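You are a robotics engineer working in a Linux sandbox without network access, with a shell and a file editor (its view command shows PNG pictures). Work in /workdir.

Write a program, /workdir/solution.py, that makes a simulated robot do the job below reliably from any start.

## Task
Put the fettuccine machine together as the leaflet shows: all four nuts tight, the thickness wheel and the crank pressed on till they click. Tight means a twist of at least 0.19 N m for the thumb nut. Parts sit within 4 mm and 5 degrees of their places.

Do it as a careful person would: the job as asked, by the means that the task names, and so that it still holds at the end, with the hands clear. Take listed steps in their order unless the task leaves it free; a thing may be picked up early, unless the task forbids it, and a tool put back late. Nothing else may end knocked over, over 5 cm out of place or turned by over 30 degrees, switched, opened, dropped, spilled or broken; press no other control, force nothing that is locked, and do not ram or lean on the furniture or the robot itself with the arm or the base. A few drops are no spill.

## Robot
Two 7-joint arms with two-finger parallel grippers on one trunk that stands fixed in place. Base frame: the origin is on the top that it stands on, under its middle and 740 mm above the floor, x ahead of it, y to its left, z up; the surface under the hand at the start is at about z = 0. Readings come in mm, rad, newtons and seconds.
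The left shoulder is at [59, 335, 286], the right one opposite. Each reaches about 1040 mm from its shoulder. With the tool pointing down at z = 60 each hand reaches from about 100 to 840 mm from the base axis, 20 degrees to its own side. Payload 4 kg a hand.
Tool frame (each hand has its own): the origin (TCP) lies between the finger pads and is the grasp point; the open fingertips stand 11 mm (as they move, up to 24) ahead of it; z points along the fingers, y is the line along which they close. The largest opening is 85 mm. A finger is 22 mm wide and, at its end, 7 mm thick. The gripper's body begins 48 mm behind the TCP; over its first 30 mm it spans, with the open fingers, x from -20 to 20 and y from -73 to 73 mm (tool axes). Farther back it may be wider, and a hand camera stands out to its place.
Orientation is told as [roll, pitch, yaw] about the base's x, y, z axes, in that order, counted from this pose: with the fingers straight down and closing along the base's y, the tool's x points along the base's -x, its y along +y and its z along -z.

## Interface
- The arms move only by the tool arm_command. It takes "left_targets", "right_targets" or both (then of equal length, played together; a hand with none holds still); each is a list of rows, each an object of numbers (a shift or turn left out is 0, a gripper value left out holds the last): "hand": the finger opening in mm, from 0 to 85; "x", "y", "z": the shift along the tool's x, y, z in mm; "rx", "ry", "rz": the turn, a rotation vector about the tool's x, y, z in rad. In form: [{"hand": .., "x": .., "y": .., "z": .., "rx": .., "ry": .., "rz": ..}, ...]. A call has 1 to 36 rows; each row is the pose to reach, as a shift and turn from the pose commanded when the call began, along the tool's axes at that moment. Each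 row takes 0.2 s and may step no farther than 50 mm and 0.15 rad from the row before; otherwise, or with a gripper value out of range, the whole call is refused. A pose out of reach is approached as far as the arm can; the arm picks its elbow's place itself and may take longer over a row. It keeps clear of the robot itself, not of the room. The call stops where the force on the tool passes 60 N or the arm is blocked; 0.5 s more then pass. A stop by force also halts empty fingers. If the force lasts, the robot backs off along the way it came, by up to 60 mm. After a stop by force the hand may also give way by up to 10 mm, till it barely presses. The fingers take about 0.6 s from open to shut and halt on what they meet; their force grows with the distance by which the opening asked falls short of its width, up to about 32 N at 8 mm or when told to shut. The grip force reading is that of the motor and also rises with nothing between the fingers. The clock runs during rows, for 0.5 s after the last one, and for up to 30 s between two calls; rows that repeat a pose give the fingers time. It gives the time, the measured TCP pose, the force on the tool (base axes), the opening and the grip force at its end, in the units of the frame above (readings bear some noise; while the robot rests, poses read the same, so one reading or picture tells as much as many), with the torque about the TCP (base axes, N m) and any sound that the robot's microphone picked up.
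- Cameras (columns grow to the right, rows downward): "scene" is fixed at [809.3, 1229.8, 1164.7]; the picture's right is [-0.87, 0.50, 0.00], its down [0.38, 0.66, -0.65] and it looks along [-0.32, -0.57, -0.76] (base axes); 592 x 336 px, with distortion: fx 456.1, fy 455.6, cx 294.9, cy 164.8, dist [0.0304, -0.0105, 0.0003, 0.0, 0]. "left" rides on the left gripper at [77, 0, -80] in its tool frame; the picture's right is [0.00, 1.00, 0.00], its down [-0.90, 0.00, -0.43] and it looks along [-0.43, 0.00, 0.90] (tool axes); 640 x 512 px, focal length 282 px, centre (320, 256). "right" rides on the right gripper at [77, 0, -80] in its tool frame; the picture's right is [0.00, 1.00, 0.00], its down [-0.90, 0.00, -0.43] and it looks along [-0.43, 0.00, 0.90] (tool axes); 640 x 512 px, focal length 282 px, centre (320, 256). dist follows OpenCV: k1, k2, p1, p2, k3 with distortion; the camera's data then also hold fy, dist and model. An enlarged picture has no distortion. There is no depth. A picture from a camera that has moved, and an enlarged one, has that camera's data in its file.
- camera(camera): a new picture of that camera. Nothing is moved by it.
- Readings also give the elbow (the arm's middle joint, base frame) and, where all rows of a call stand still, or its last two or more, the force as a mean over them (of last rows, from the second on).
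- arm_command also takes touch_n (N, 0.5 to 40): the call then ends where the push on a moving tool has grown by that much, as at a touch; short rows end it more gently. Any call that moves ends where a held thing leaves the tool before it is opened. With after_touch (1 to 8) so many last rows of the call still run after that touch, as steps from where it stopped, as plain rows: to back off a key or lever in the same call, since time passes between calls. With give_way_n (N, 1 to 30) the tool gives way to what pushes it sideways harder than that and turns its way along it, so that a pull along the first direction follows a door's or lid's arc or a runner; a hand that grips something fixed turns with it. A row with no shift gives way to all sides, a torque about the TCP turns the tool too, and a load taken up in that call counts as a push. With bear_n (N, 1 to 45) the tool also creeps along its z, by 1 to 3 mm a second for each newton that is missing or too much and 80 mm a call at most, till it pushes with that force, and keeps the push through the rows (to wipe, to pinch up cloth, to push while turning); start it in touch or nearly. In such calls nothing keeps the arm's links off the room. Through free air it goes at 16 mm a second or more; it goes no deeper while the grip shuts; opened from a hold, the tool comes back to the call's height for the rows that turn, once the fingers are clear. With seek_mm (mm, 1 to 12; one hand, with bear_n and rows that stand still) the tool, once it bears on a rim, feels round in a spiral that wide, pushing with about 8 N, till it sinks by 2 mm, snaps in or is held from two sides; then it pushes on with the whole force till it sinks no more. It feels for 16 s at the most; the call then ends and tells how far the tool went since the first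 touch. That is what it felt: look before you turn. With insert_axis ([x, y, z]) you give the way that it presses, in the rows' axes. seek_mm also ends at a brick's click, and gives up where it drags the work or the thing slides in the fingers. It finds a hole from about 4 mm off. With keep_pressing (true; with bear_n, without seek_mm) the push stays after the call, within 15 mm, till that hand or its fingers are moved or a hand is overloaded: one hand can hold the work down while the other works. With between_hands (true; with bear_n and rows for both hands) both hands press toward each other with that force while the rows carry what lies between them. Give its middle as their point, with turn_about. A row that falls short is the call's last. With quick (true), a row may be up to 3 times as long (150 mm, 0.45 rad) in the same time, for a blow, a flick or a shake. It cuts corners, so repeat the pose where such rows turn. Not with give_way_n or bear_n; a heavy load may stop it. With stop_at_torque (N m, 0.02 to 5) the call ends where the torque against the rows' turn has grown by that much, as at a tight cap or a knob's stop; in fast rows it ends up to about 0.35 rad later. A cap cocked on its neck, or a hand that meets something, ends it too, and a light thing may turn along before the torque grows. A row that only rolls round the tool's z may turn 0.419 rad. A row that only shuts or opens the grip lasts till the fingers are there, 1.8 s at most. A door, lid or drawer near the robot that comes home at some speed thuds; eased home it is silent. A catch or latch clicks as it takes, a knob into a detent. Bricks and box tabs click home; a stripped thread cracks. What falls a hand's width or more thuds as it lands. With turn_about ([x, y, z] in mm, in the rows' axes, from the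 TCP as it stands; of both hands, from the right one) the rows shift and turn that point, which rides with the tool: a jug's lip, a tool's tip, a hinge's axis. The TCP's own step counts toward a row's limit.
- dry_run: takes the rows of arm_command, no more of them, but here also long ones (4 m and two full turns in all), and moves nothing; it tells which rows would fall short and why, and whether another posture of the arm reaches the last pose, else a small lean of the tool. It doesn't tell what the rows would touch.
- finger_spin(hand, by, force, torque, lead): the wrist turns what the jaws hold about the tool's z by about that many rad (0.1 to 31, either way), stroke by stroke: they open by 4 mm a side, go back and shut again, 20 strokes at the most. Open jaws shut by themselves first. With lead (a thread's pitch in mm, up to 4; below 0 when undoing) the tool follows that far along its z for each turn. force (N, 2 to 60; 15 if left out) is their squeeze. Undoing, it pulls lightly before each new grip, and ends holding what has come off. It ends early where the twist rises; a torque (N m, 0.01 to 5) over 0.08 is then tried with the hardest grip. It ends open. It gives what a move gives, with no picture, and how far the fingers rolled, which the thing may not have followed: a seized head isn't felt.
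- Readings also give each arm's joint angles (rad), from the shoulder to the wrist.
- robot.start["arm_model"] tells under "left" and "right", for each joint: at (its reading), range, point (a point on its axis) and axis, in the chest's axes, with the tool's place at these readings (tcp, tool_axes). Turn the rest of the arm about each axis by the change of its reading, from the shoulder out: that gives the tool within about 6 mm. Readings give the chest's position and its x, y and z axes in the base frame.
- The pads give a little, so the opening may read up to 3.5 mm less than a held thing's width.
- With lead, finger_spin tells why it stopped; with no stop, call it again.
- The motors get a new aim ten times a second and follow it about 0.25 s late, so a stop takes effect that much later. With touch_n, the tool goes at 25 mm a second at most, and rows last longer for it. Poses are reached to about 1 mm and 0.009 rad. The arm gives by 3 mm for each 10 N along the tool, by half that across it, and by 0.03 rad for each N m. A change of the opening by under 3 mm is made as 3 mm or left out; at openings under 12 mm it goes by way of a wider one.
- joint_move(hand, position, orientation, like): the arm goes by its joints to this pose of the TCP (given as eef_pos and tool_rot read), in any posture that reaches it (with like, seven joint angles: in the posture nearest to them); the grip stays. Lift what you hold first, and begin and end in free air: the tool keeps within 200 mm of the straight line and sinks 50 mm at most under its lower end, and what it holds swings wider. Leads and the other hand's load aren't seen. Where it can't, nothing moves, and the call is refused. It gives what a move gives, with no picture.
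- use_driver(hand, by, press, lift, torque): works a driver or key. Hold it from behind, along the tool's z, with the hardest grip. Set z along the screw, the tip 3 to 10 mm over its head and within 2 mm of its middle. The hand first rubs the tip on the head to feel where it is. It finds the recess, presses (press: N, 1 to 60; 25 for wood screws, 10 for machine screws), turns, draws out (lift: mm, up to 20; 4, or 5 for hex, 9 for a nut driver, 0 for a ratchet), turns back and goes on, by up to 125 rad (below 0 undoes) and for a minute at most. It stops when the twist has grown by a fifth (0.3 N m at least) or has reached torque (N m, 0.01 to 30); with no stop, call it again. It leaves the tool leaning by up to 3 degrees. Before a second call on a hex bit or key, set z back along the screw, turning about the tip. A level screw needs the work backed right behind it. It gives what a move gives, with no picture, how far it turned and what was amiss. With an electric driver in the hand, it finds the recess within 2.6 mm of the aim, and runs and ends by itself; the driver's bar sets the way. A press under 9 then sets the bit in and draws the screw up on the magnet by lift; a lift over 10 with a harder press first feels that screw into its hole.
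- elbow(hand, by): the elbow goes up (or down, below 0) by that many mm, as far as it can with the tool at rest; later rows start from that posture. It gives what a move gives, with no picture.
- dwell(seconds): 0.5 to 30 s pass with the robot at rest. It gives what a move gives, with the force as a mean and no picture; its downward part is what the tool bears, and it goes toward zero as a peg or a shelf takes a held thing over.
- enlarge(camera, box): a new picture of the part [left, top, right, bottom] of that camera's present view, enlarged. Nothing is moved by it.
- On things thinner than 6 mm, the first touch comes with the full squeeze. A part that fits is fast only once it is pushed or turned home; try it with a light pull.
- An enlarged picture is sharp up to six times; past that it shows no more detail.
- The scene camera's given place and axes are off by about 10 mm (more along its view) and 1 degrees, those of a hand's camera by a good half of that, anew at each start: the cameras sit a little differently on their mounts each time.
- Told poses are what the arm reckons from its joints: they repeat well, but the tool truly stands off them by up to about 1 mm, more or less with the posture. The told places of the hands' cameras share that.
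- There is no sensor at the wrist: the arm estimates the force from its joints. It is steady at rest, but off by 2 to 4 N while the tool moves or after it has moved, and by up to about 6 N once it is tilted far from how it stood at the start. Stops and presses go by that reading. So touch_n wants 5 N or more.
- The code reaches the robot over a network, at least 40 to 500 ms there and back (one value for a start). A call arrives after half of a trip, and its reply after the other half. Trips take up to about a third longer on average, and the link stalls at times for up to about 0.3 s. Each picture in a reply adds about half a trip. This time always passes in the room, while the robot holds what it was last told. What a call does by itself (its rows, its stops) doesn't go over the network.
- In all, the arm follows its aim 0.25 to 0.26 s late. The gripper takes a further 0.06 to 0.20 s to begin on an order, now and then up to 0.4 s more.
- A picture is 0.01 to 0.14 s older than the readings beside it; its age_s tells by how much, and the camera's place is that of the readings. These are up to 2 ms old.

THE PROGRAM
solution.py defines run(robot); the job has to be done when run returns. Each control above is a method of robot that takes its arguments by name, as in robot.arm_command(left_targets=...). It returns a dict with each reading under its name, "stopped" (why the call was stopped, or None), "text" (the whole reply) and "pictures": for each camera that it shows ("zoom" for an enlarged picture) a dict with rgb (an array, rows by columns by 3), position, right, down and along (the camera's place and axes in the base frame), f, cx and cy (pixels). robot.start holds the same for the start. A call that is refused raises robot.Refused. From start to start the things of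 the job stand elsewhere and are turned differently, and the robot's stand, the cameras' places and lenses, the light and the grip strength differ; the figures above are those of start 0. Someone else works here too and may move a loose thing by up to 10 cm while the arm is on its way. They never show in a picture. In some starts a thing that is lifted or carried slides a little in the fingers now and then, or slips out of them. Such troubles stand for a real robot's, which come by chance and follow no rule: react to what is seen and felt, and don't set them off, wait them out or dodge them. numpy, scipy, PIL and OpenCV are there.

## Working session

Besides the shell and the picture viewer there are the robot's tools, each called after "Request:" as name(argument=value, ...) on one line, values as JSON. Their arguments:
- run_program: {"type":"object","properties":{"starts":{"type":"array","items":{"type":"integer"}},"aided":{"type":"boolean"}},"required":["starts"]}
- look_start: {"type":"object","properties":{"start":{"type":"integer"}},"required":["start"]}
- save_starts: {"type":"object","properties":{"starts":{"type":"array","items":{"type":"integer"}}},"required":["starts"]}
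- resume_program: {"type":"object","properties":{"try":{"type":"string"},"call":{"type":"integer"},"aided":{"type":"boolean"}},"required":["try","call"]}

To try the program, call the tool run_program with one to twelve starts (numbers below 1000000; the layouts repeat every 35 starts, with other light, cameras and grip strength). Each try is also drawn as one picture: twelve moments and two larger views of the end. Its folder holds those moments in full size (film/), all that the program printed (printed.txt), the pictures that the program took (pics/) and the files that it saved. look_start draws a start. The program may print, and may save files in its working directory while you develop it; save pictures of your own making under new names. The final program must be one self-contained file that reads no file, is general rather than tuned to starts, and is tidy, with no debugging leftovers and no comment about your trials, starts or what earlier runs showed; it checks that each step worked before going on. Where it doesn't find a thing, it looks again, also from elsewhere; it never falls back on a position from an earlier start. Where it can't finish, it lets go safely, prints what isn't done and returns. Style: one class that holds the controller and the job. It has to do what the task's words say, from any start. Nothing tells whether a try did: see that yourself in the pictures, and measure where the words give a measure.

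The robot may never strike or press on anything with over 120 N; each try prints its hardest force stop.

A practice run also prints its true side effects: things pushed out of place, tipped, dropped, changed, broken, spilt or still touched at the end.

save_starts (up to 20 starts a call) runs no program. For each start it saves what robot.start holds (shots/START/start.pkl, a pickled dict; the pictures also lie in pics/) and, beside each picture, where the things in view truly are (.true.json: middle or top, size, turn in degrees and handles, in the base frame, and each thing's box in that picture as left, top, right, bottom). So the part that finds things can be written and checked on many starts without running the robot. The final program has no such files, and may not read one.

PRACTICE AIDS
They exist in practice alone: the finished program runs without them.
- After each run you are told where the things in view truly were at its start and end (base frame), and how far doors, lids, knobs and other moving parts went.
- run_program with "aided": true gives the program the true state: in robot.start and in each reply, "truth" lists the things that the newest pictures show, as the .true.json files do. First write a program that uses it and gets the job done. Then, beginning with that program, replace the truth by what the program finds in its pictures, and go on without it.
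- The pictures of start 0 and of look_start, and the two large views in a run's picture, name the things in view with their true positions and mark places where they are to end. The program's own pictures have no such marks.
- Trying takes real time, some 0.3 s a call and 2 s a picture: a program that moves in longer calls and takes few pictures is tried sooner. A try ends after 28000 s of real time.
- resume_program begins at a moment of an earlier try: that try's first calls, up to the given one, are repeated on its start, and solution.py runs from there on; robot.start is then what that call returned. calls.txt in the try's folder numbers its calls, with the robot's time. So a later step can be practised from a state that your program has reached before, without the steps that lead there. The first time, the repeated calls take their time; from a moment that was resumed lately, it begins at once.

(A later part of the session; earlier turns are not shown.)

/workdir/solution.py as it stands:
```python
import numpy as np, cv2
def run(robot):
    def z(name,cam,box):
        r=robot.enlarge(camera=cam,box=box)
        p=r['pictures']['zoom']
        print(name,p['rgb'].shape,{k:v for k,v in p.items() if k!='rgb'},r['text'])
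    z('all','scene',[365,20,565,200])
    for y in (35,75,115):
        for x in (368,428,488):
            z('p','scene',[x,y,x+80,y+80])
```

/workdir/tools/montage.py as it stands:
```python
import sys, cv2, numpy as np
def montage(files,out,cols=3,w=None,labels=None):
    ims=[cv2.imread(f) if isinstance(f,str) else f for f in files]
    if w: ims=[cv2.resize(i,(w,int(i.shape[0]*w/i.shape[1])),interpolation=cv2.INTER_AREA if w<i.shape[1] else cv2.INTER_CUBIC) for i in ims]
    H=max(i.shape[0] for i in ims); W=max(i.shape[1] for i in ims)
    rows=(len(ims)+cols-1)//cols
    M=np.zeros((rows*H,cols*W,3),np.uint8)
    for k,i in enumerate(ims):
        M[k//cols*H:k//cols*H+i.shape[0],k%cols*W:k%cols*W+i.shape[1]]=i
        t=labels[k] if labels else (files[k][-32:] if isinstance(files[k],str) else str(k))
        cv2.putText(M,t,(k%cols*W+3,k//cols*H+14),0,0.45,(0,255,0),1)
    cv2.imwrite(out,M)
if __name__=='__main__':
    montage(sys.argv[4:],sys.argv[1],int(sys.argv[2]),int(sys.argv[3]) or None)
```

Request:
run_program(starts=[6], aided=true)

```text
start 6: the program ran to its end; ended at 1 s after 10 calls; force stops 0; side effects: none; picture: runs/003_start6/film.png
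truly, at the start (base frame, mm): pasta machine frame middle [270.0, 247.0, 75.0], turned -65.0 degrees; long grooved roller middle [275.0, -64.0, 24.0], turned 175.0 degrees; short grooved roller middle [369.0, -76.0, 24.0], turned 175.0 degrees; smooth roller middle [322.0, -76.0, 24.0], turned 175.0 degrees; smooth roller middle [228.0, -76.0, 24.0], turned 175.0 degrees; scraper comb middle [188.0, -75.0, 32.0], turned 90.0 degrees; feed chute middle [127.0, -75.0, 51.0], turned 90.0 degrees; flour dish middle [190.0, 622.0, 13.0], turned 90.0 degrees; bearing bar middle [207.0, 445.0, 11.0], turned 90.0 degrees; bearing bar middle [207.0, 500.0, 11.0], turned 90.0 degrees; thumb nut middle [330.0, 445.0, 13.0], turned 90.0 degrees; thumb nut middle [330.0, 500.0, 13.0], turned 90.0 degrees; thumb nut middle [382.0, 445.0, 13.0], turned 90.0 degrees; thumb nut middle [382.0, 500.0, 13.0], turned 90.0 degrees; thickness wheel middle [377.0, 688.0, 14.0], turned -84.0 degrees; hand crank middle [348.0, 590.0, 14.0], turned 180.0 degrees
truly, at the end (base frame, mm): pasta machine frame middle [270.0, 247.0, 75.0], turned -65.0 degrees; long grooved roller middle [275.0, -64.0, 24.0], turned 175.0 degrees; short grooved roller middle [369.0, -76.0, 24.0], turned 175.0 degrees; smooth roller middle [322.0, -76.0, 24.0], turned 175.0 degrees; smooth roller middle [228.0, -76.0, 24.0], turned 175.0 degrees; scraper comb middle [188.0, -75.0, 32.0], turned 90.0 degrees; feed chute middle [127.0, -75.0, 51.0], turned 90.0 degrees; flour dish middle [190.0, 622.0, 13.0], turned 90.0 degrees; bearing bar middle [207.0, 445.0, 11.0], turned 90.0 degrees; bearing bar middle [207.0, 500.0, 11.0], turned 90.0 degrees; thumb nut middle [330.0, 445.0, 13.0], turned 90.0 degrees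; thumb nut middle [330.0, 500.0, 13.0], turned 90.0 degrees; thumb nut middle [382.0, 445.0, 13.0], turned 90.0 degrees; thumb nut middle [382.0, 500.0, 13.0], turned 90.0 degrees; thickness wheel middle [377.0, 688.0, 14.0], turned -84.0 degrees; hand crank middle [348.0, 590.0, 14.0], turned 180.0 degrees
: array([-0.5616, -0.4861, -0.6696]), 'f': 1758.2, 'cx': -176.2, 'cy': 542.5, 'age_s': 0.024} 4.19 times; it has an f, cx and cy of its own
p (335, 592, 3) {'position': array([877.9, 814. , 774.5]), 'right': array([-0.6545,  0.7561,  0.    ]), 'down': array([ 0.5062,  0.4382, -0.7428]), 'along': array([-0.5616, -0.4861, -0.6696]), 'f': 1760.1, 'cx': -425.5, 'cy': 542.4, 'age_s': 0.047} 4.19 times; it has an f, cx and cy of its own
p (335, 592, 3) {'position': array([877.9, 814. , 774.5]), 'right': array([-0.6545,  0.7561,  0.    ]), 'down': array([ 0.5062,  0.4382, -0.7428]), 'along': array([-0.5616, -0.4861, -0.6696]), 'f': 1763.8, 'cx': -674.5, 'cy': 542.1, 'age_s': 0.047} 4.20 times; it has an f, cx and cy of its own
p (335, 592, 3) {'position': array([877.9, 814. , 774.5]), 'right': array([-0.6545,  0.7561,  0.    ]), 'down': array([ 0.5062,  0.4382, -0.7428]), 'along': array([-0.5616, -0.4861, -0.6696]), 'f': 1756.5, 'cx': -175.9, 'cy': 375.5, 'age_s': 0.036} 4.19 times; it has an f, cx and cy of its own
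p (335, 592, 3) {'position': array([877.9, 814. , 774.5]), 'right': array([-0.6545,  0.7561,  0.    ]), 'down': array([ 0.5062,  0.4382, -0.7428]), 'along': array([-0.5616, -0.4861, -0.6696]), 'f': 1760.1, 'cx': -425.9, 'cy': 375.6, 'age_s': 0.026} 4.19 times; it has an f, cx and cy of its own
p (335, 592, 3) {'position': array([877.9, 814. , 774.5]), 'right': array([-0.6545,  0.7561,  0.    ]), 'down': array([ 0.5062,  0.4382, -0.7428]), 'along': array([-0.5616, -0.4861, -0.6696]), 'f': 1765.6, 'cx': -676.0, 'cy': 375.7, 'age_s': 0.026} 4.21 times; it has an f, cx and cy of its own
p (335, 592, 3) {'position': array([877.9, 814. , 774.5]), 'right': array([-0.6545,  0.7561,  0.    ]), 'down': array([ 0.5062,  0.4382, -0.7428]), 'along': array([-0.5616, -0.4861, -0.6696]), 'f': 1754.6, 'cx': -175.6, 'cy': 208.1, 'age_s': 0.026} 4.18 times; it has an f, cx and cy of its own
p (335, 592, 3) {'position': array([877.9, 814. , 774.5]), 'right': array([-0.6545,  0.7561,  0.    ]), 'down': array([ 0.5062,  0.4382, -0.7428]), 'along': array([-0.5616, -0.4861, -0.6696]), 'f': 1758.2, 'cx': -425.3, 'cy': 208.2, 'age_s': 0.049} 4.19 times; it has an f, cx and cy of its own
p (335, 592, 3) {'position': array([877.9, 814. , 774.5]), 'right': array([-0.6545,  0.7561,  0.    ]), 'down': array([ 0.5062,  0.4382, -0.7428]), 'along': array([-0.5616, -0.4861, -0.6696]), 'f': 1763.8, 'cx': -675.3, 'cy': 208.2, 'age_s': 0.049} 4.20 times; it has an f, cx and cy of its own
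```

```bash
cd /workdir; ls runs/003_start6 runs/003_start6/*/; cat runs/003_start6/calls.txt; python3 tools/montage.py tmp/m1.png 3 0 $(ls runs/003_start6/pics/*zoom*.png | tail -9)
```

```text
runs/003_start6:
calls.txt
film
film.png
pics
printed.txt
solution.py

runs/003_start6/film/:
00_0s.png
01_0s.png
02_0s.png
03_0s.png
04_0s.png
05_0s.png
06_1s.png
07_1s.png
08_1s.png
09_1s.png
10_1s.png
11_1s.png

runs/003_start6/pics/:
000_left.json
000_left.png
000_right.json
000_right.png
000_scene.json
000_scene.png
001_zoom.json
001_zoom.png
002_zoom.json
002_zoom.png
003_zoom.json
003_zoom.png
004_zoom.json
004_zoom.png
005_zoom.json
005_zoom.png
006_zoom.json
006_zoom.png
007_zoom.json
007_zoom.png
008_zoom.json
008_zoom.png
009_zoom.json
009_zoom.png
010_zoom.json
010_zoom.png
1 0.1 s enlarge
2 0.2 s enlarge
3 0.3 s enlarge
4 0.4 s enlarge
5 0.5 s enlarge
6 0.5 s enlarge
7 0.6 s enlarge
8 0.7 s enlarge
9 0.8 s enlarge
10 0.9 s enlarge
```

View /workdir/tmp/m1.png

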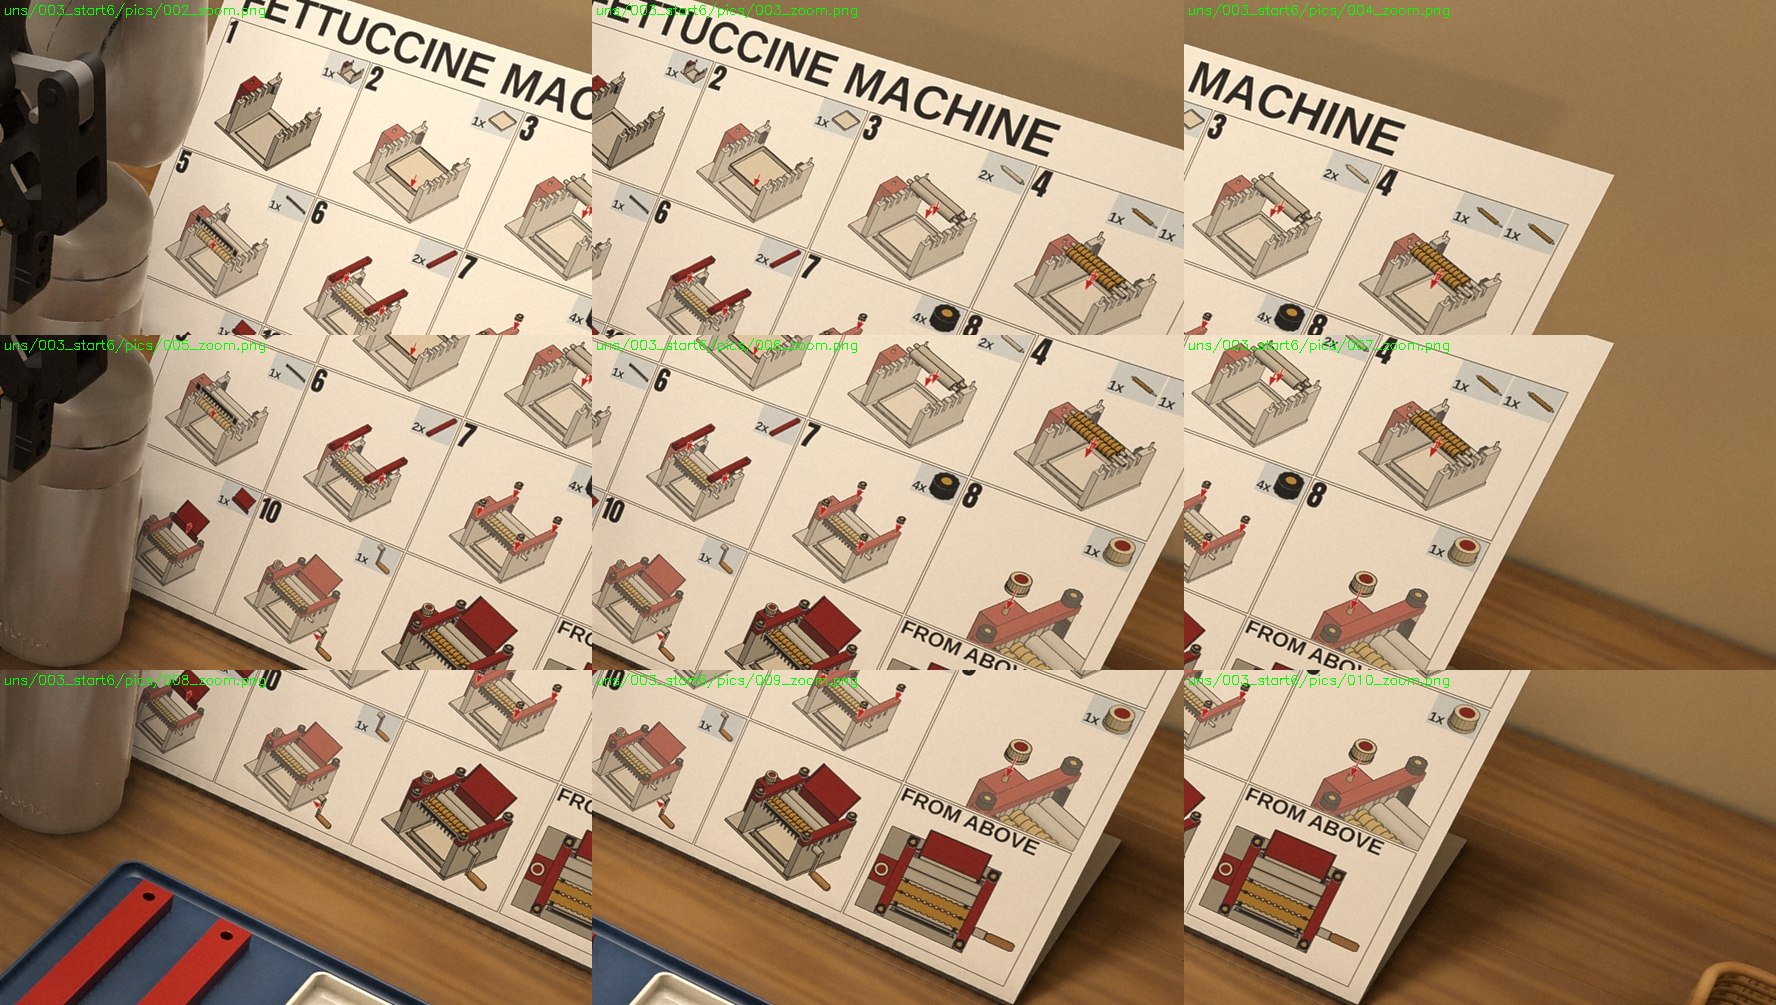

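View /workdir/runs/003_start6/film.png

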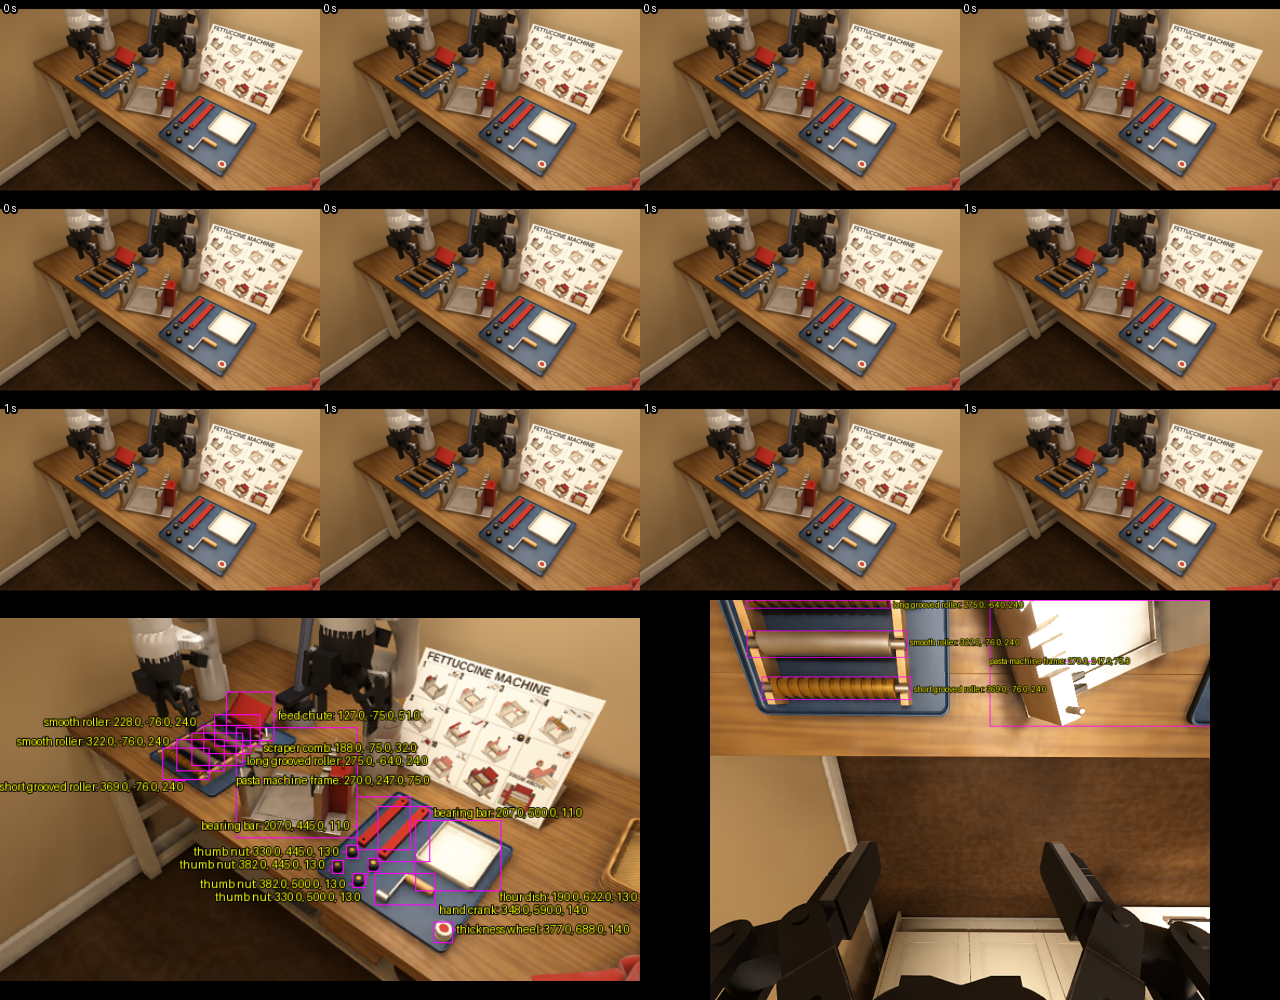

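```bash
cd /workdir; cat > tools/devlib.py <<'E'
import numpy as np, cv2, json, pickle
from scipy.spatial.transform import Rotation as Rot
R0=np.diag([-1.,1,-1])
def rz(a): return Rot.from_euler('z',a).as_matrix()
def ry(a): return Rot.from_euler('y',a).as_matrix()
def rx(a): return Rot.from_euler('x',a).as_matrix()
def down(yaw,pitch=0): return rz(yaw)@ry(pitch)@R0
D=np.pi/180
class Dev:
    def __init__(s,robot):
        s.r=robot; s.st=dict(robot.start); s.n=0
    def upd(s,r):
        s.st.update(r); s.last=r; return r
    def pose(s,h):
        return np.array(s.st[h+'_eef_pos'],float), Rot.from_euler('xyz',s.st[h+'_tool_rot']).as_matrix()@R0
    def move(s,h,p=None,R=None,hand=None,step=40,turn=0.14,hold=0,**kw):
        p0,Ra=s.pose(h)
        p=p0 if p is None else np.array(p,float); R=Ra if R is None else R
        d=Ra.T@(p-p0); w=Rot.from_matrix(Ra.T@R).as_rotvec()
        n=int(max(1,np.ceil(np.linalg.norm(d)/step),np.ceil(np.linalg.norm(w)/turn)))
        if n+hold>36:
            s.move(h,(p+p0)/2,Ra@Rot.from_rotvec(w/2).as_matrix(),hand,step,turn,0,**kw)
            return s.move(h,p,R,hand,step,turn,hold,**kw)
        rows=[]
        for k in list(range(1,n+1))+[n]*hold:
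            a=d*k/n; b=w*k/n
            row=dict(x=a[0],y=a[1],z=a[2],rx=b[0],ry=b[1],rz=b[2])
            if hand is not None: row['hand']=hand
            rows.append({k:float(v) for k,v in row.items()})
        r=s.upd(s.r.arm_command(**{h+'_targets':rows},**kw))
        p1,R1=s.pose(h)
        print('move',h,np.round(p,1),'err',np.round(p1-p,1),np.round(Rot.from_matrix(R1@R.T).as_rotvec()/D,2),'F',r[h+'_ft_force'],'w',r[h+'_gripper_width'],'q',r[h+'_joint angles'],r['stopped'],list(r.get('pictures',{})))
        return r
    def snap(s,h,name,box=None):
        r=s.r.camera(camera=h) if box is None else s.r.enlarge(camera=h,box=box)
        p=r['pictures'][h if box is None else 'zoom']
        cv2.imwrite(name+'.png',p['rgb'][...,::-1])
        json.dump({k:(v.tolist() if hasattr(v,'tolist') else v) for k,v in p.items() if k!='rgb'}|{'truth':r.get('truth')},open(name+'.json','w'))
        return p
    def truth(s,name,k=0):
        t=s.st['truth']
        t=t['things'] if isinstance(t,dict) else t
        return [x for x in t if x['name']==name][k]
E
cat > tmp/body.py <<'E'
def run(robot):
    d=Dev(robot)
    print(robot.start['truth'] if 'truth' in robot.start else robot.start.keys())
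    r=d.move('left',[330,560,350],down(90*D))
    print(r['text'], r.keys())
    d.move('left',[330,720,350],down(180*D))
    d.move('left',[230,730,230],down(180*D,-30*D))
    d.snap('left','leaf_all')
    d.snap('scene','sc')
E
cat tools/devlib.py tmp/body.py > solution.py
```

```text
(no output)
```

Request:
run_program(starts=[0], aided=true)

```text
start 0: the program ran to its end; ended at 6 s after 5 calls; force stops 0; side effects: none; picture: runs/004_start0/film.png
truly, at the start (base frame, mm): pasta machine frame middle [342.0, 351.0, 75.0], turned 159.0 degrees; long grooved roller middle [377.0, 39.0, 24.0], turned 174.0 degrees; short grooved roller middle [471.0, 24.0, 24.0], turned 173.0 degrees; smooth roller middle [424.0, 26.0, 24.0], turned 173.0 degrees; smooth roller middle [330.0, 29.0, 24.0], turned 173.0 degrees; scraper comb middle [290.0, 31.0, 32.0], turned 88.0 degrees; feed chute middle [229.0, 33.0, 51.0], turned 88.0 degrees; flour dish middle [293.0, 703.0, 13.0], turned 99.0 degrees; bearing bar middle [307.0, 545.0, 11.0], turned 90.0 degrees; bearing bar middle [307.0, 600.0, 11.0], turned 90.0 degrees; thumb nut middle [430.0, 545.0, 13.0], turned 90.0 degrees; thumb nut middle [430.0, 600.0, 13.0], turned 90.0 degrees; thumb nut middle [482.0, 545.0, 13.0], turned 90.0 degrees; thumb nut middle [482.0, 600.0, 13.0], turned 90.0 degrees; thickness wheel middle [457.0, 767.0, 14.0], turned 90.0 degrees; hand crank middle [448.0, 690.0, 14.0], turned 180.0 degrees
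truly, at the end (base frame, mm): pasta machine frame middle [342.0, 351.0, 75.0], turned 159.0 degrees; long grooved roller middle [377.0, 39.0, 24.0], turned 174.0 degrees; short grooved roller middle [471.0, 24.0, 24.0], turned 173.0 degrees; smooth roller middle [424.0, 26.0, 24.0], turned 173.0 degrees; smooth roller middle [330.0, 29.0, 24.0], turned 173.0 degrees; scraper comb middle [290.0, 31.0, 32.0], turned 88.0 degrees; feed chute middle [229.0, 33.0, 51.0], turned 88.0 degrees; flour dish middle [293.0, 703.0, 13.0], turned 99.0 degrees; bearing bar middle [307.0, 545.0, 11.0], turned 90.0 degrees; bearing bar middle [307.0, 600.0, 11.0], turned 90.0 degrees; thumb nut middle [430.0, 545.0, 13.0], turned 90.0 degrees; thumb nut middle [430.0, 600.0, 13.0], turned 90.0 degrees; thumb nut middle [482.0, 545.0, 13.0], turned 90.0 degrees; thumb nut middle [482.0, 600.0, 13.0], turned 90.0 degrees; thickness wheel middle [457.0, 767.0, 14.0], turned 90.0 degrees; hand crank middle [448.0, 690.0, 14.0], turned 180.0 degrees
: [430.0, 545.0, 13.0], 'size': [25.0, 25.0, 17.0], 'yaw': 90.0, 'tilt': 0, 'foot_top_z': [4.0, 21.0]}, {'name': 'thumb nut', 'centre': [430.0, 600.0, 13.0], 'size': [25.0, 25.0, 17.0], 'yaw': 90.0, 'tilt': 0, 'foot_top_z': [4.0, 21.0]}, {'name': 'thumb nut', 'centre': [482.0, 545.0, 13.0], 'size': [25.0, 25.0, 17.0], 'yaw': 90.0, 'tilt': 0, 'foot_top_z': [4.0, 21.0]}, {'name': 'thumb nut', 'centre': [482.0, 600.0, 13.0], 'size': [25.0, 25.0, 17.0], 'yaw': 90.0, 'tilt': 0, 'foot_top_z': [4.0, 21.0]}, {'name': 'thickness wheel', 'centre': [457.0, 767.0, 14.0], 'size': [31.0, 31.0, 20.0], 'yaw': 90.0, 'tilt': 0, 'foot_top_z': [4.0, 24.0]}, {'name': 'hand crank', 'centre': [448.0, 690.0, 14.0], 'size': [89.0, 19.0, 84.0], 'yaw': 180.0, 'tilt':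 90, 'foot_top_z': [4.0, 23.0]}]
move left [330. 560. 350.] err [-0.3 -0.4  1.1] [0.11 0.29 0.24] F [2.2, 1.1, -1.6] w 85.3 q [0.3, 0.778, 2.028, 1.634, -0.707, 1.836, -3.065] None []
time: 3.5
left_eef_pos: [329.7, 559.6, 351.1]
left_tool_rot: [0.005, -0.002, 1.575]
left_ft_force: [2.2, 1.1, -1.6]
left_wrist_torque: [-0.05, 0.26, -0.17]
left_gripper_width: 85.3
left_grasp_force: 0.0
left_joint angles: [0.3, 0.778, 2.028, 1.634, -0.707, 1.836, -3.065]
left_elbow: [350.0, 255.1, 581.0]
right_eef_pos: [372.4, 49.7, 263.0]
right_tool_rot: [0.0, 0.002, 0.0]
right_ft_force: [0.3, -0.1, -0.5]
right_wrist_torque: [0.04, 0.03, -0.02]
right_gripper_width: 85.3
right_grasp_force: 0.1
right_joint angles: [0.881, 0.469, 0.005, 1.388, -0.003, 1.285, 2.265]
right_elbow: [185.0, -185.9, 661.0]
left joints allow a turn about the tool's z of: [6.283, -0.175]
chest position: [0.1, -0.1, 285.9]
chest axes: [[1.0, 0.0, 0.0], [0.0, 1.0, 0.0], [0.0, 0.0, 1.0]] dict_keys(['stopped', 'text', 'time', 'left_eef_pos', 'left_tool_rot', 'left_ft_force', 'left_wrist_torque', 'left_gripper_width', 'left_grasp_force', 'left_joint angles', 'left_elbow', 'right_eef_pos', 'right_tool_rot', 'right_ft_force', 'right_wrist_torque', 'right_gripper_width', 'right_grasp_force', 'right_joint angles', 'right_elbow', "left joints allow a turn about the tool's z of", 'chest position', 'chest axes', 'truth', 'pictures'])
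move left [330. 720. 350.] err [-2.000e-01 -1.366e+02 -1.000e-01] [ 1.70e-01  2.00e-02 -7.71e+01] F [0.5, 0.4, -0.3] w 85.3 q [0.089, 0.974, 2.187, 1.595, -0.869, 2.051, -3.058] None []
move left [230. 730. 230.] err [  96.6 -144.3  117.2] [-19.76 -24.8  -74.14] F [-0.4, 1.3, 0.1] w 85.3 q [0.086, 0.981, 2.189, 1.604, -0.866, 2.044, -3.065] None []
```

```bash
cd /workdir; cat > tmp/body.py <<'E'
def run(robot):
    d=Dev(robot)
    r=d.move('left',[330,560,350],down(-90*D))
    d.move('left',[330,720,350],down(-180*D))
    d.move('left',[260,730,230],down(-180*D,-30*D))
    d.snap('left','leaf_all')
    d.snap('scene','sc')
E
cat tools/devlib.py tmp/body.py > solution.py
```

```text
(no output)
```

Request:
run_program(starts=[0], aided=true)

```text
start 0: the program ran to its end; ended at 8 s after 5 calls; force stops 0; side effects: none; picture: runs/005_start0/film.png
truly, at the start (base frame, mm): pasta machine frame middle [342.0, 351.0, 75.0], turned 159.0 degrees; long grooved roller middle [377.0, 39.0, 24.0], turned 174.0 degrees; short grooved roller middle [471.0, 24.0, 24.0], turned 173.0 degrees; smooth roller middle [424.0, 26.0, 24.0], turned 173.0 degrees; smooth roller middle [330.0, 29.0, 24.0], turned 173.0 degrees; scraper comb middle [290.0, 31.0, 32.0], turned 88.0 degrees; feed chute middle [229.0, 33.0, 51.0], turned 88.0 degrees; flour dish middle [293.0, 703.0, 13.0], turned 99.0 degrees; bearing bar middle [307.0, 545.0, 11.0], turned 90.0 degrees; bearing bar middle [307.0, 600.0, 11.0], turned 90.0 degrees; thumb nut middle [430.0, 545.0, 13.0], turned 90.0 degrees; thumb nut middle [430.0, 600.0, 13.0], turned 90.0 degrees; thumb nut middle [482.0, 545.0, 13.0], turned 90.0 degrees; thumb nut middle [482.0, 600.0, 13.0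], turned 90.0 degrees; thickness wheel middle [457.0, 767.0, 14.0], turned 90.0 degrees; hand crank middle [448.0, 690.0, 14.0], turned 180.0 degrees
truly, at the end (base frame, mm): pasta machine frame middle [342.0, 351.0, 75.0], turned 159.0 degrees; long grooved roller middle [377.0, 39.0, 24.0], turned 174.0 degrees; short grooved roller middle [471.0, 24.0, 24.0], turned 173.0 degrees; smooth roller middle [424.0, 26.0, 24.0], turned 173.0 degrees; smooth roller middle [330.0, 29.0, 24.0], turned 173.0 degrees; scraper comb middle [290.0, 31.0, 32.0], turned 88.0 degrees; feed chute middle [229.0, 33.0, 51.0], turned 88.0 degrees; flour dish middle [293.0, 703.0, 13.0], turned 99.0 degrees; bearing bar middle [307.0, 545.0, 11.0], turned 90.0 degrees; bearing bar middle [307.0, 600.0, 11.0], turned 90.0 degrees; thumb nut middle [430.0, 545.0, 13.0], turned 90.0 degrees; thumb nut middle [430.0, 600.0, 13.0], turned 90.0 degrees; thumb nut middle [482.0, 545.0, 13.0], turned 90.0 degrees; thumb nut middle [482.0, 600.0, 13.0], turned 90.0 degrees; thickness wheel middle [457.0, 767.0, 14.0], turned 90.0 degrees; hand crank middle [448.0, 690.0, 14.0], turned 180.0 degrees
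move left [330. 560. 350.] err [ 0.4 -0.3  0.4] [-0.11 -0.17 -0.07] F [2.2, -0.7, 0.7] w 85.3 q [-0.37, 0.098, 0.382, 1.621, -0.04, 1.428, -0.813] None []
move left [330. 720. 350.] err [-0.7 -0.3  1. ] [-0.    0.29  0.03] F [0.6, -0.5, -0.1] w 85.3 q [-0.803, 0.393, 0.262, 1.23, -0.094, 1.532, 1.049] None []
move left [260. 730. 230.] err [-0.4  0.5 -0.8] [-0.    0.08  0.09] F [0.8, 1.2, 1.3] w 85.3 q [-0.656, 0.641, 0.337, 1.37, 0.225, 1.473, 0.902] None []
```

```bash
cd /workdir; ls runs/005_start0 . ; python3 tools/montage.py tmp/m1.png 2 0 runs/005_start0/leaf_all.png runs/005_start0/sc.png; cat runs/005_start0/leaf_all.json | head -c 600
```

```text
.:
pics
runs
shots
solution.py
start0
tmp
tools

runs/005_start0:
calls.txt
film
film.png
leaf_all.json
leaf_all.png
pics
printed.txt
sc.json
sc.png
solution.py
{"position": [366.6, 730.7, 260.1], "right": [0.0006, -1.0, 0.0005], "down": [-0.5666, 0.0, 0.824], "along": [-0.824, -0.0008, -0.5666], "f": 281.6, "cx": 320.0, "cy": 256.0, "age_s": 0.114, "truth": [{"name": "pasta machine frame", "centre": [342.0, 351.0, 75.0], "size": [238.0, 190.0, 150.0], "yaw": 159.0, "tilt": 0, "foot_top_z": [0.0, 150.0]}, {"name": "long grooved roller", "centre": [377.0, 39.0, 24.0], "size": [25.0, 25.0, 211.0], "yaw": 174.0, "tilt": 90, "foot_top_z": [12.0, 36.0]}, {"name": "short grooved roller", "centre": [471.0, 24.0, 24.0], "size": [25.0, 25.0, 188.0], "yaw": 173
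```

View /workdir/tmp/m1.png

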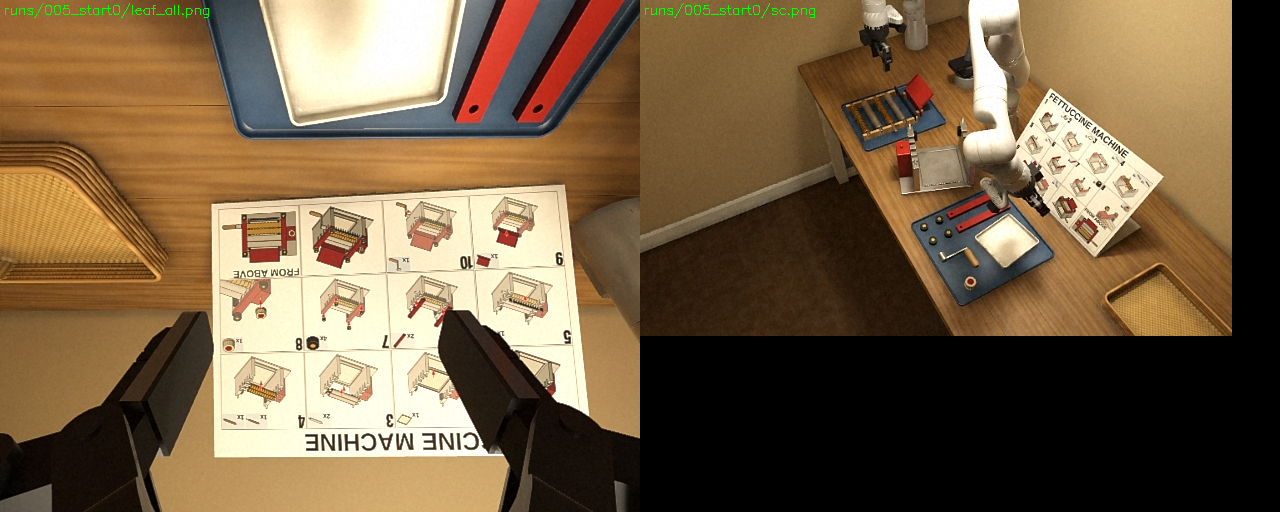

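```bash
cd /workdir; cat > tmp/body.py <<'E'
def run(robot):
    d=Dev(robot)
    r=d.move('left',[330,560,350],down(-90*D))
    d.move('left',[330,720,350],down(-180*D))
    d.move('left',[260,730,230],down(-180*D,-30*D))
    k=0
    for (x,y) in [(520,232),(430,236),(342,240),(260,243),(345,315),(258,315),(345,385),(258,385)]:
        d.snap('left','p%02d'%k,[x-55,y-44,x+55,y+44]); k+=1
    d.move('left',[260,570,290],down(-180*D,-40*D))
    d.snap('left','leaf_all')
    d.move('left',[260,730,290],down(-180*D,-50*D))
    d.snap('left','leaf_all2')
E
cat tools/devlib.py tmp/body.py > solution.py
```

```text
(no output)
```

Request:
run_program(starts=[0])

```text
start 0: the program ran to its end; ended at 13 s after 15 calls; force stops 0; side effects: none; picture: runs/006_start0/film.png
truly, at the start (base frame, mm): pasta machine frame middle [342.0, 351.0, 75.0], turned 159.0 degrees; long grooved roller middle [377.0, 39.0, 24.0], turned 174.0 degrees; short grooved roller middle [471.0, 24.0, 24.0], turned 173.0 degrees; smooth roller middle [424.0, 26.0, 24.0], turned 173.0 degrees; smooth roller middle [330.0, 29.0, 24.0], turned 173.0 degrees; scraper comb middle [290.0, 31.0, 32.0], turned 88.0 degrees; feed chute middle [229.0, 33.0, 51.0], turned 88.0 degrees; flour dish middle [293.0, 703.0, 13.0], turned 99.0 degrees; bearing bar middle [307.0, 545.0, 11.0], turned 90.0 degrees; bearing bar middle [307.0, 600.0, 11.0], turned 90.0 degrees; thumb nut middle [430.0, 545.0, 13.0], turned 90.0 degrees; thumb nut middle [430.0, 600.0, 13.0], turned 90.0 degrees; thumb nut middle [482.0, 545.0, 13.0], turned 90.0 degrees; thumb nut middle [482.0, 600.0, 13.0], turned 90.0 degrees; thickness wheel middle [457.0, 767.0, 14.0], turned 90.0 degrees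; hand crank middle [448.0, 690.0, 14.0], turned 180.0 degrees
truly, at the end (base frame, mm): pasta machine frame middle [342.0, 351.0, 75.0], turned 159.0 degrees; long grooved roller middle [377.0, 39.0, 24.0], turned 174.0 degrees; short grooved roller middle [471.0, 24.0, 24.0], turned 173.0 degrees; smooth roller middle [424.0, 26.0, 24.0], turned 173.0 degrees; smooth roller middle [330.0, 29.0, 24.0], turned 173.0 degrees; scraper comb middle [290.0, 31.0, 32.0], turned 88.0 degrees; feed chute middle [229.0, 33.0, 51.0], turned 88.0 degrees; flour dish middle [293.0, 703.0, 13.0], turned 99.0 degrees; bearing bar middle [307.0, 545.0, 11.0], turned 90.0 degrees; bearing bar middle [307.0, 600.0, 11.0], turned 90.0 degrees; thumb nut middle [430.0, 545.0, 13.0], turned 90.0 degrees; thumb nut middle [430.0, 600.0, 13.0], turned 90.0 degrees; thumb nut middle [482.0, 545.0, 13.0], turned 90.0 degrees; thumb nut middle [482.0, 600.0, 13.0], turned 90.0 degrees; thickness wheel middle [457.0, 767.0, 14.0], turned 90.0 degrees; hand crank middle [448.0, 690.0, 14.0], turned 180.0 degrees
move left [330. 560. 350.] err [-0.2 -0.1  0.4] [-0.11 -0.11  0.1 ] F [2.3, -0.5, 0.0] w 85.3 q [-0.37, 0.098, 0.384, 1.621, -0.038, 1.428, -0.815] None []
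move left [330. 720. 350.] err [ 0.2 -0.3  1.1] [ 0.12  0.4  -0.21] F [0.4, -0.4, 0.2] w 85.3 q [-0.801, 0.393, 0.26, 1.23, -0.093, 1.531, 1.049] None []
move left [260. 730. 230.] err [-0.2  0.  -0.8] [-0.1  -0.09  0.15] F [0.7, 0.9, 1.2] w 85.3 q [-0.656, 0.639, 0.337, 1.37, 0.222, 1.475, 0.902] None []
move left [260. 570. 290.] err [ 0.2 -0.3 -1.1] [ 0.31 -0.29 -0.35] F [-0.5, 0.0, 1.6] w 85.3 q [-0.332, 0.45, 0.309, 1.59, 0.272, 1.684, 0.606] None []
move left [260. 730. 290.] err [-1.2  0.6  0.1] [-0.37  0.19  0.65] F [0.8, 0.7, 2.0] w 85.3 q [-0.578, 0.792, 0.368, 1.112, 0.407, 1.848, 0.908] None []
```

```bash
cd /workdir; python3 - <<'E'
import sys; sys.path.insert(0,'tools')
from montage import *
import glob
r=sorted(glob.glob('runs/*'))[-1]
ims=[cv2.imread(f'{r}/p{k:02d}.png')[::-1,::-1].copy() for k in range(8)]+[cv2.imread(f'{r}/leaf_all2.png')]
montage(ims,'tmp/m1.png',3)
E
```

```text
(no output)
```

View /workdir/tmp/m1.png

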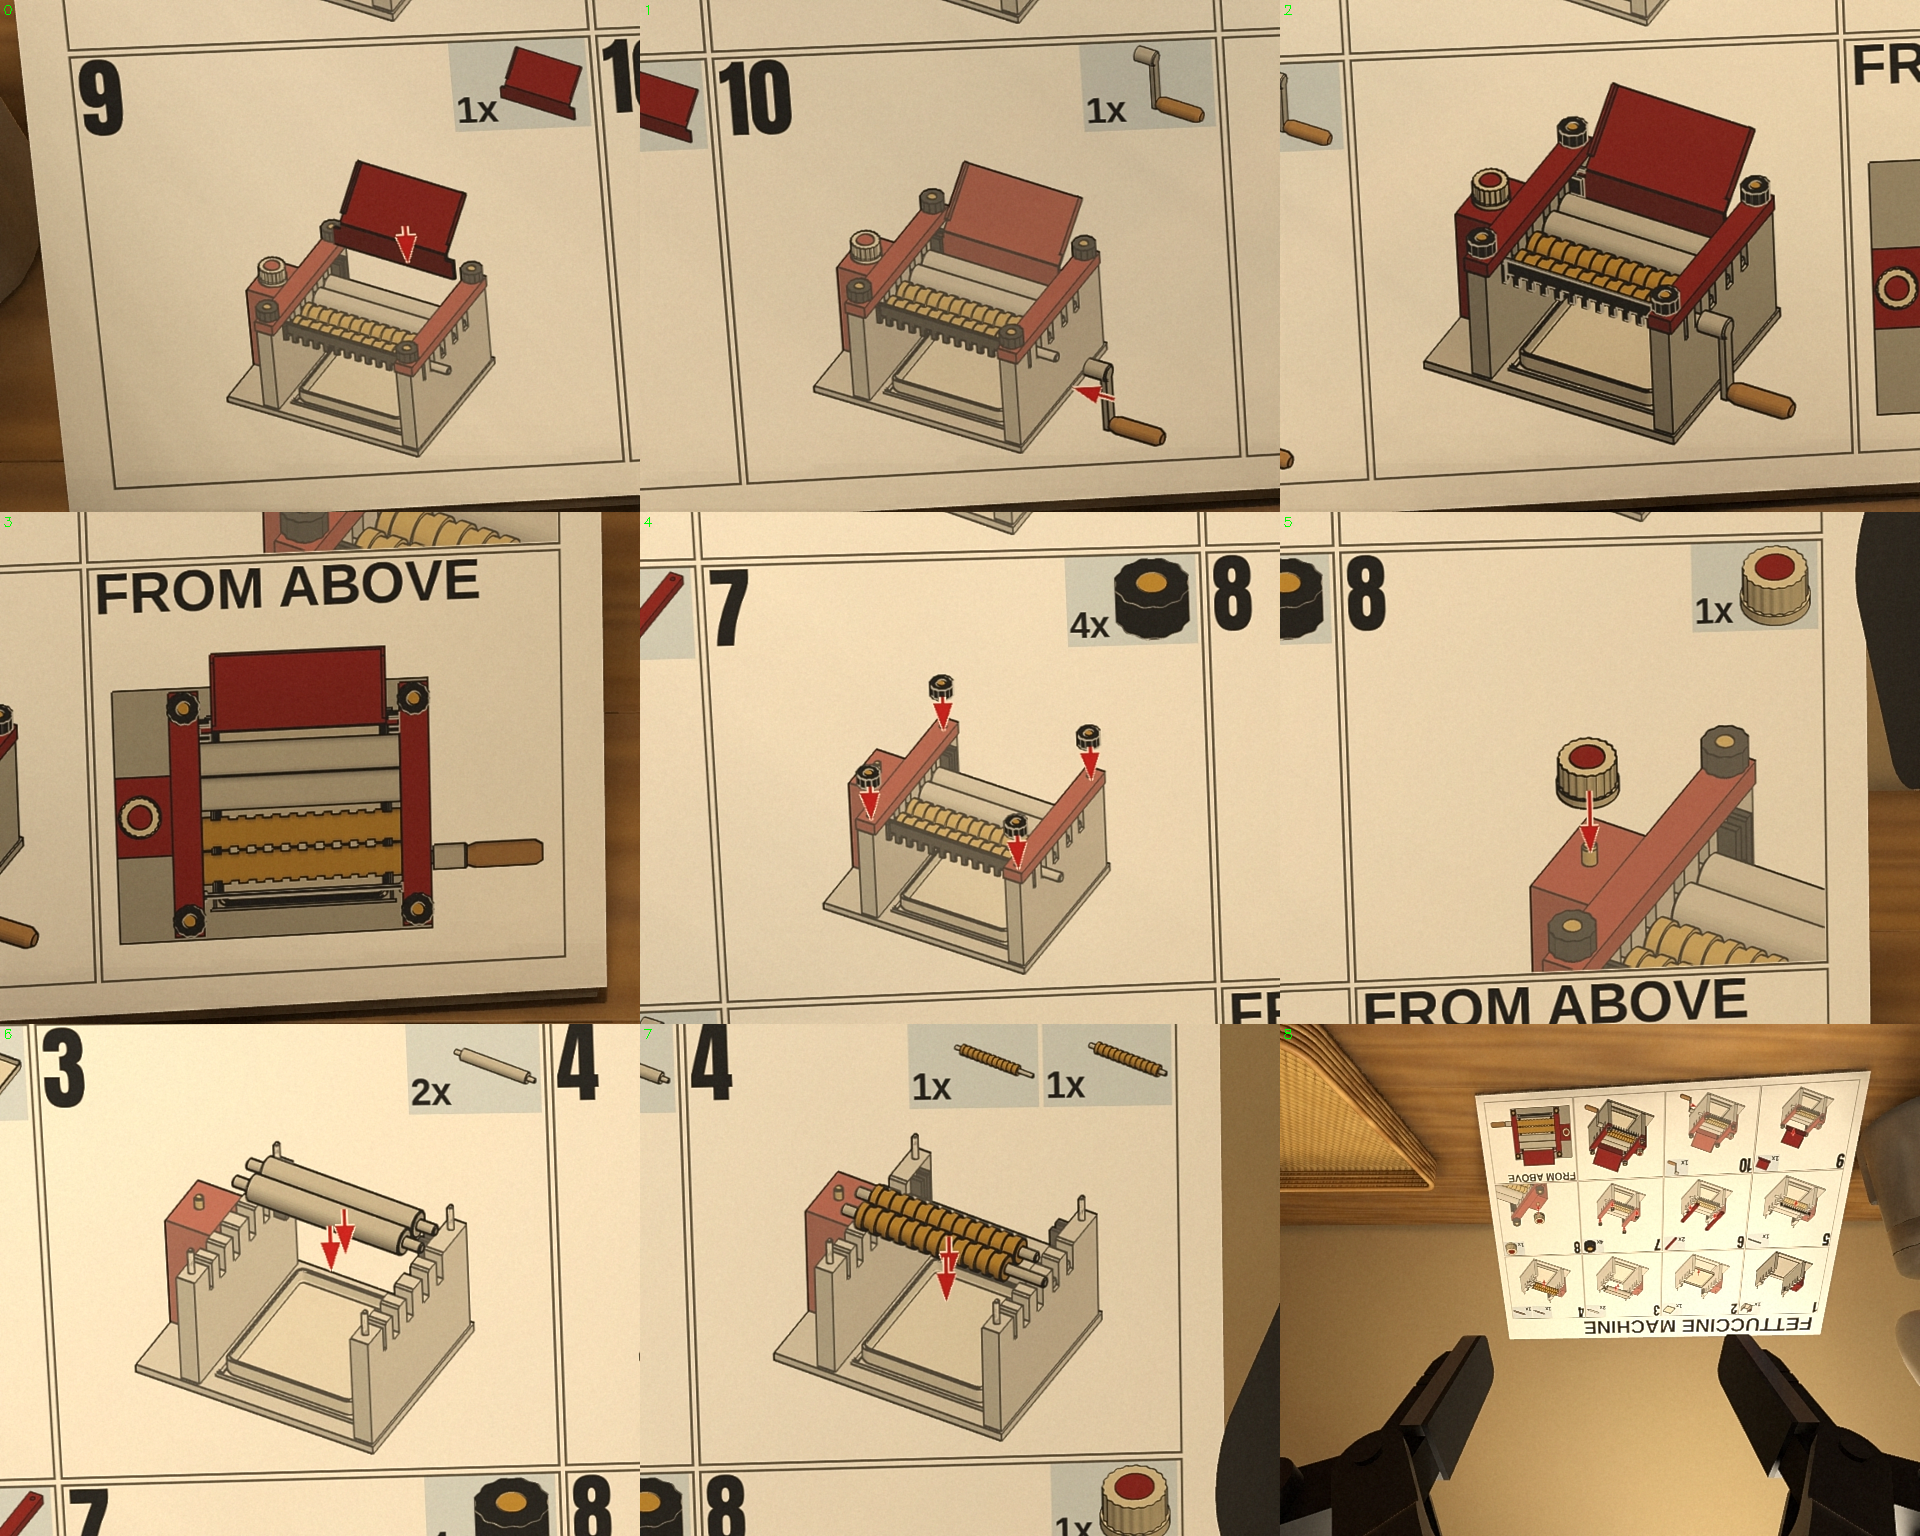

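```bash
cd /workdir; cat >> tools/devlib.py <<'E'
CAMP=np.array([77.,0,-80]); CAMA=np.array([-0.43,0,0.9029])
def lookat(d,h,target,yaw,tilt,dist,name,zoom=None,lift=0):
    """camera looks at the target; tilt 0 is straight down; the view leans toward yaw; the target is put at 20 deg above the picture middle"""
    a=np.arcsin(0.43)
    R=down(yaw,-(tilt-a+lift*D))
    v=np.array([np.sin(tilt)*np.cos(yaw),np.sin(tilt)*np.sin(yaw),-np.cos(tilt)])
    cam=np.array(target)-dist*v
    p=cam-R@CAMP
    d.move(h,p,R)
    if zoom:
        cy=256-281.6*np.tan(lift*D); w=320/zoom; hh=256/zoom
        cy=max(cy,hh)
        return d.snap(h,name,[320-w,cy-hh,320+w,cy+hh])
    return d.snap(h,name)
E
cat > tmp/body.py <<'E'
def run(robot):
    d=Dev(robot)
    r=d.move('left',[330,560,350],down(-90*D))
    d.move('left',[330,720,350],down(-180*D))
    d.move('left',[260,730,290],down(-180*D,-50*D))
    k=0
    for (x,y) in [(510,255),(440,262),(525,197),(447,203)]:
        d.snap('left','p%02d'%k,[x-50,y-40,x+50,y+40]); k+=1
    d.move('left',[330,600,350],down(-180*D))
    c=[342,351,90]
    for i,yaw in enumerate([-201,-156,-111,-66,-21]):
        lookat(d,'left',c,yaw*D,25*D,380,'f%d'%i,zoom=2.2,lift=15)
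    lookat(d,'left',c,-21*D,0*D,380,'f5',zoom=2.2,lift=20)
    for i,yaw in enumerate([-111,-201,-291]):
        lookat(d,'left',c,yaw*D,0*D,380,'g%d'%i,zoom=2.2,lift=20)
    lookat(d,'left',c,-291*D,25*D,380,'g3',zoom=2.2,lift=15)
E
cat tools/devlib.py tmp/body.py > solution.py
cat > tools/last.sh <<'E'
ls -d /workdir/runs/* | sort -V | tail -${1:-1}
E
chmod +x tools/last.sh
```

```text
(no output)
```

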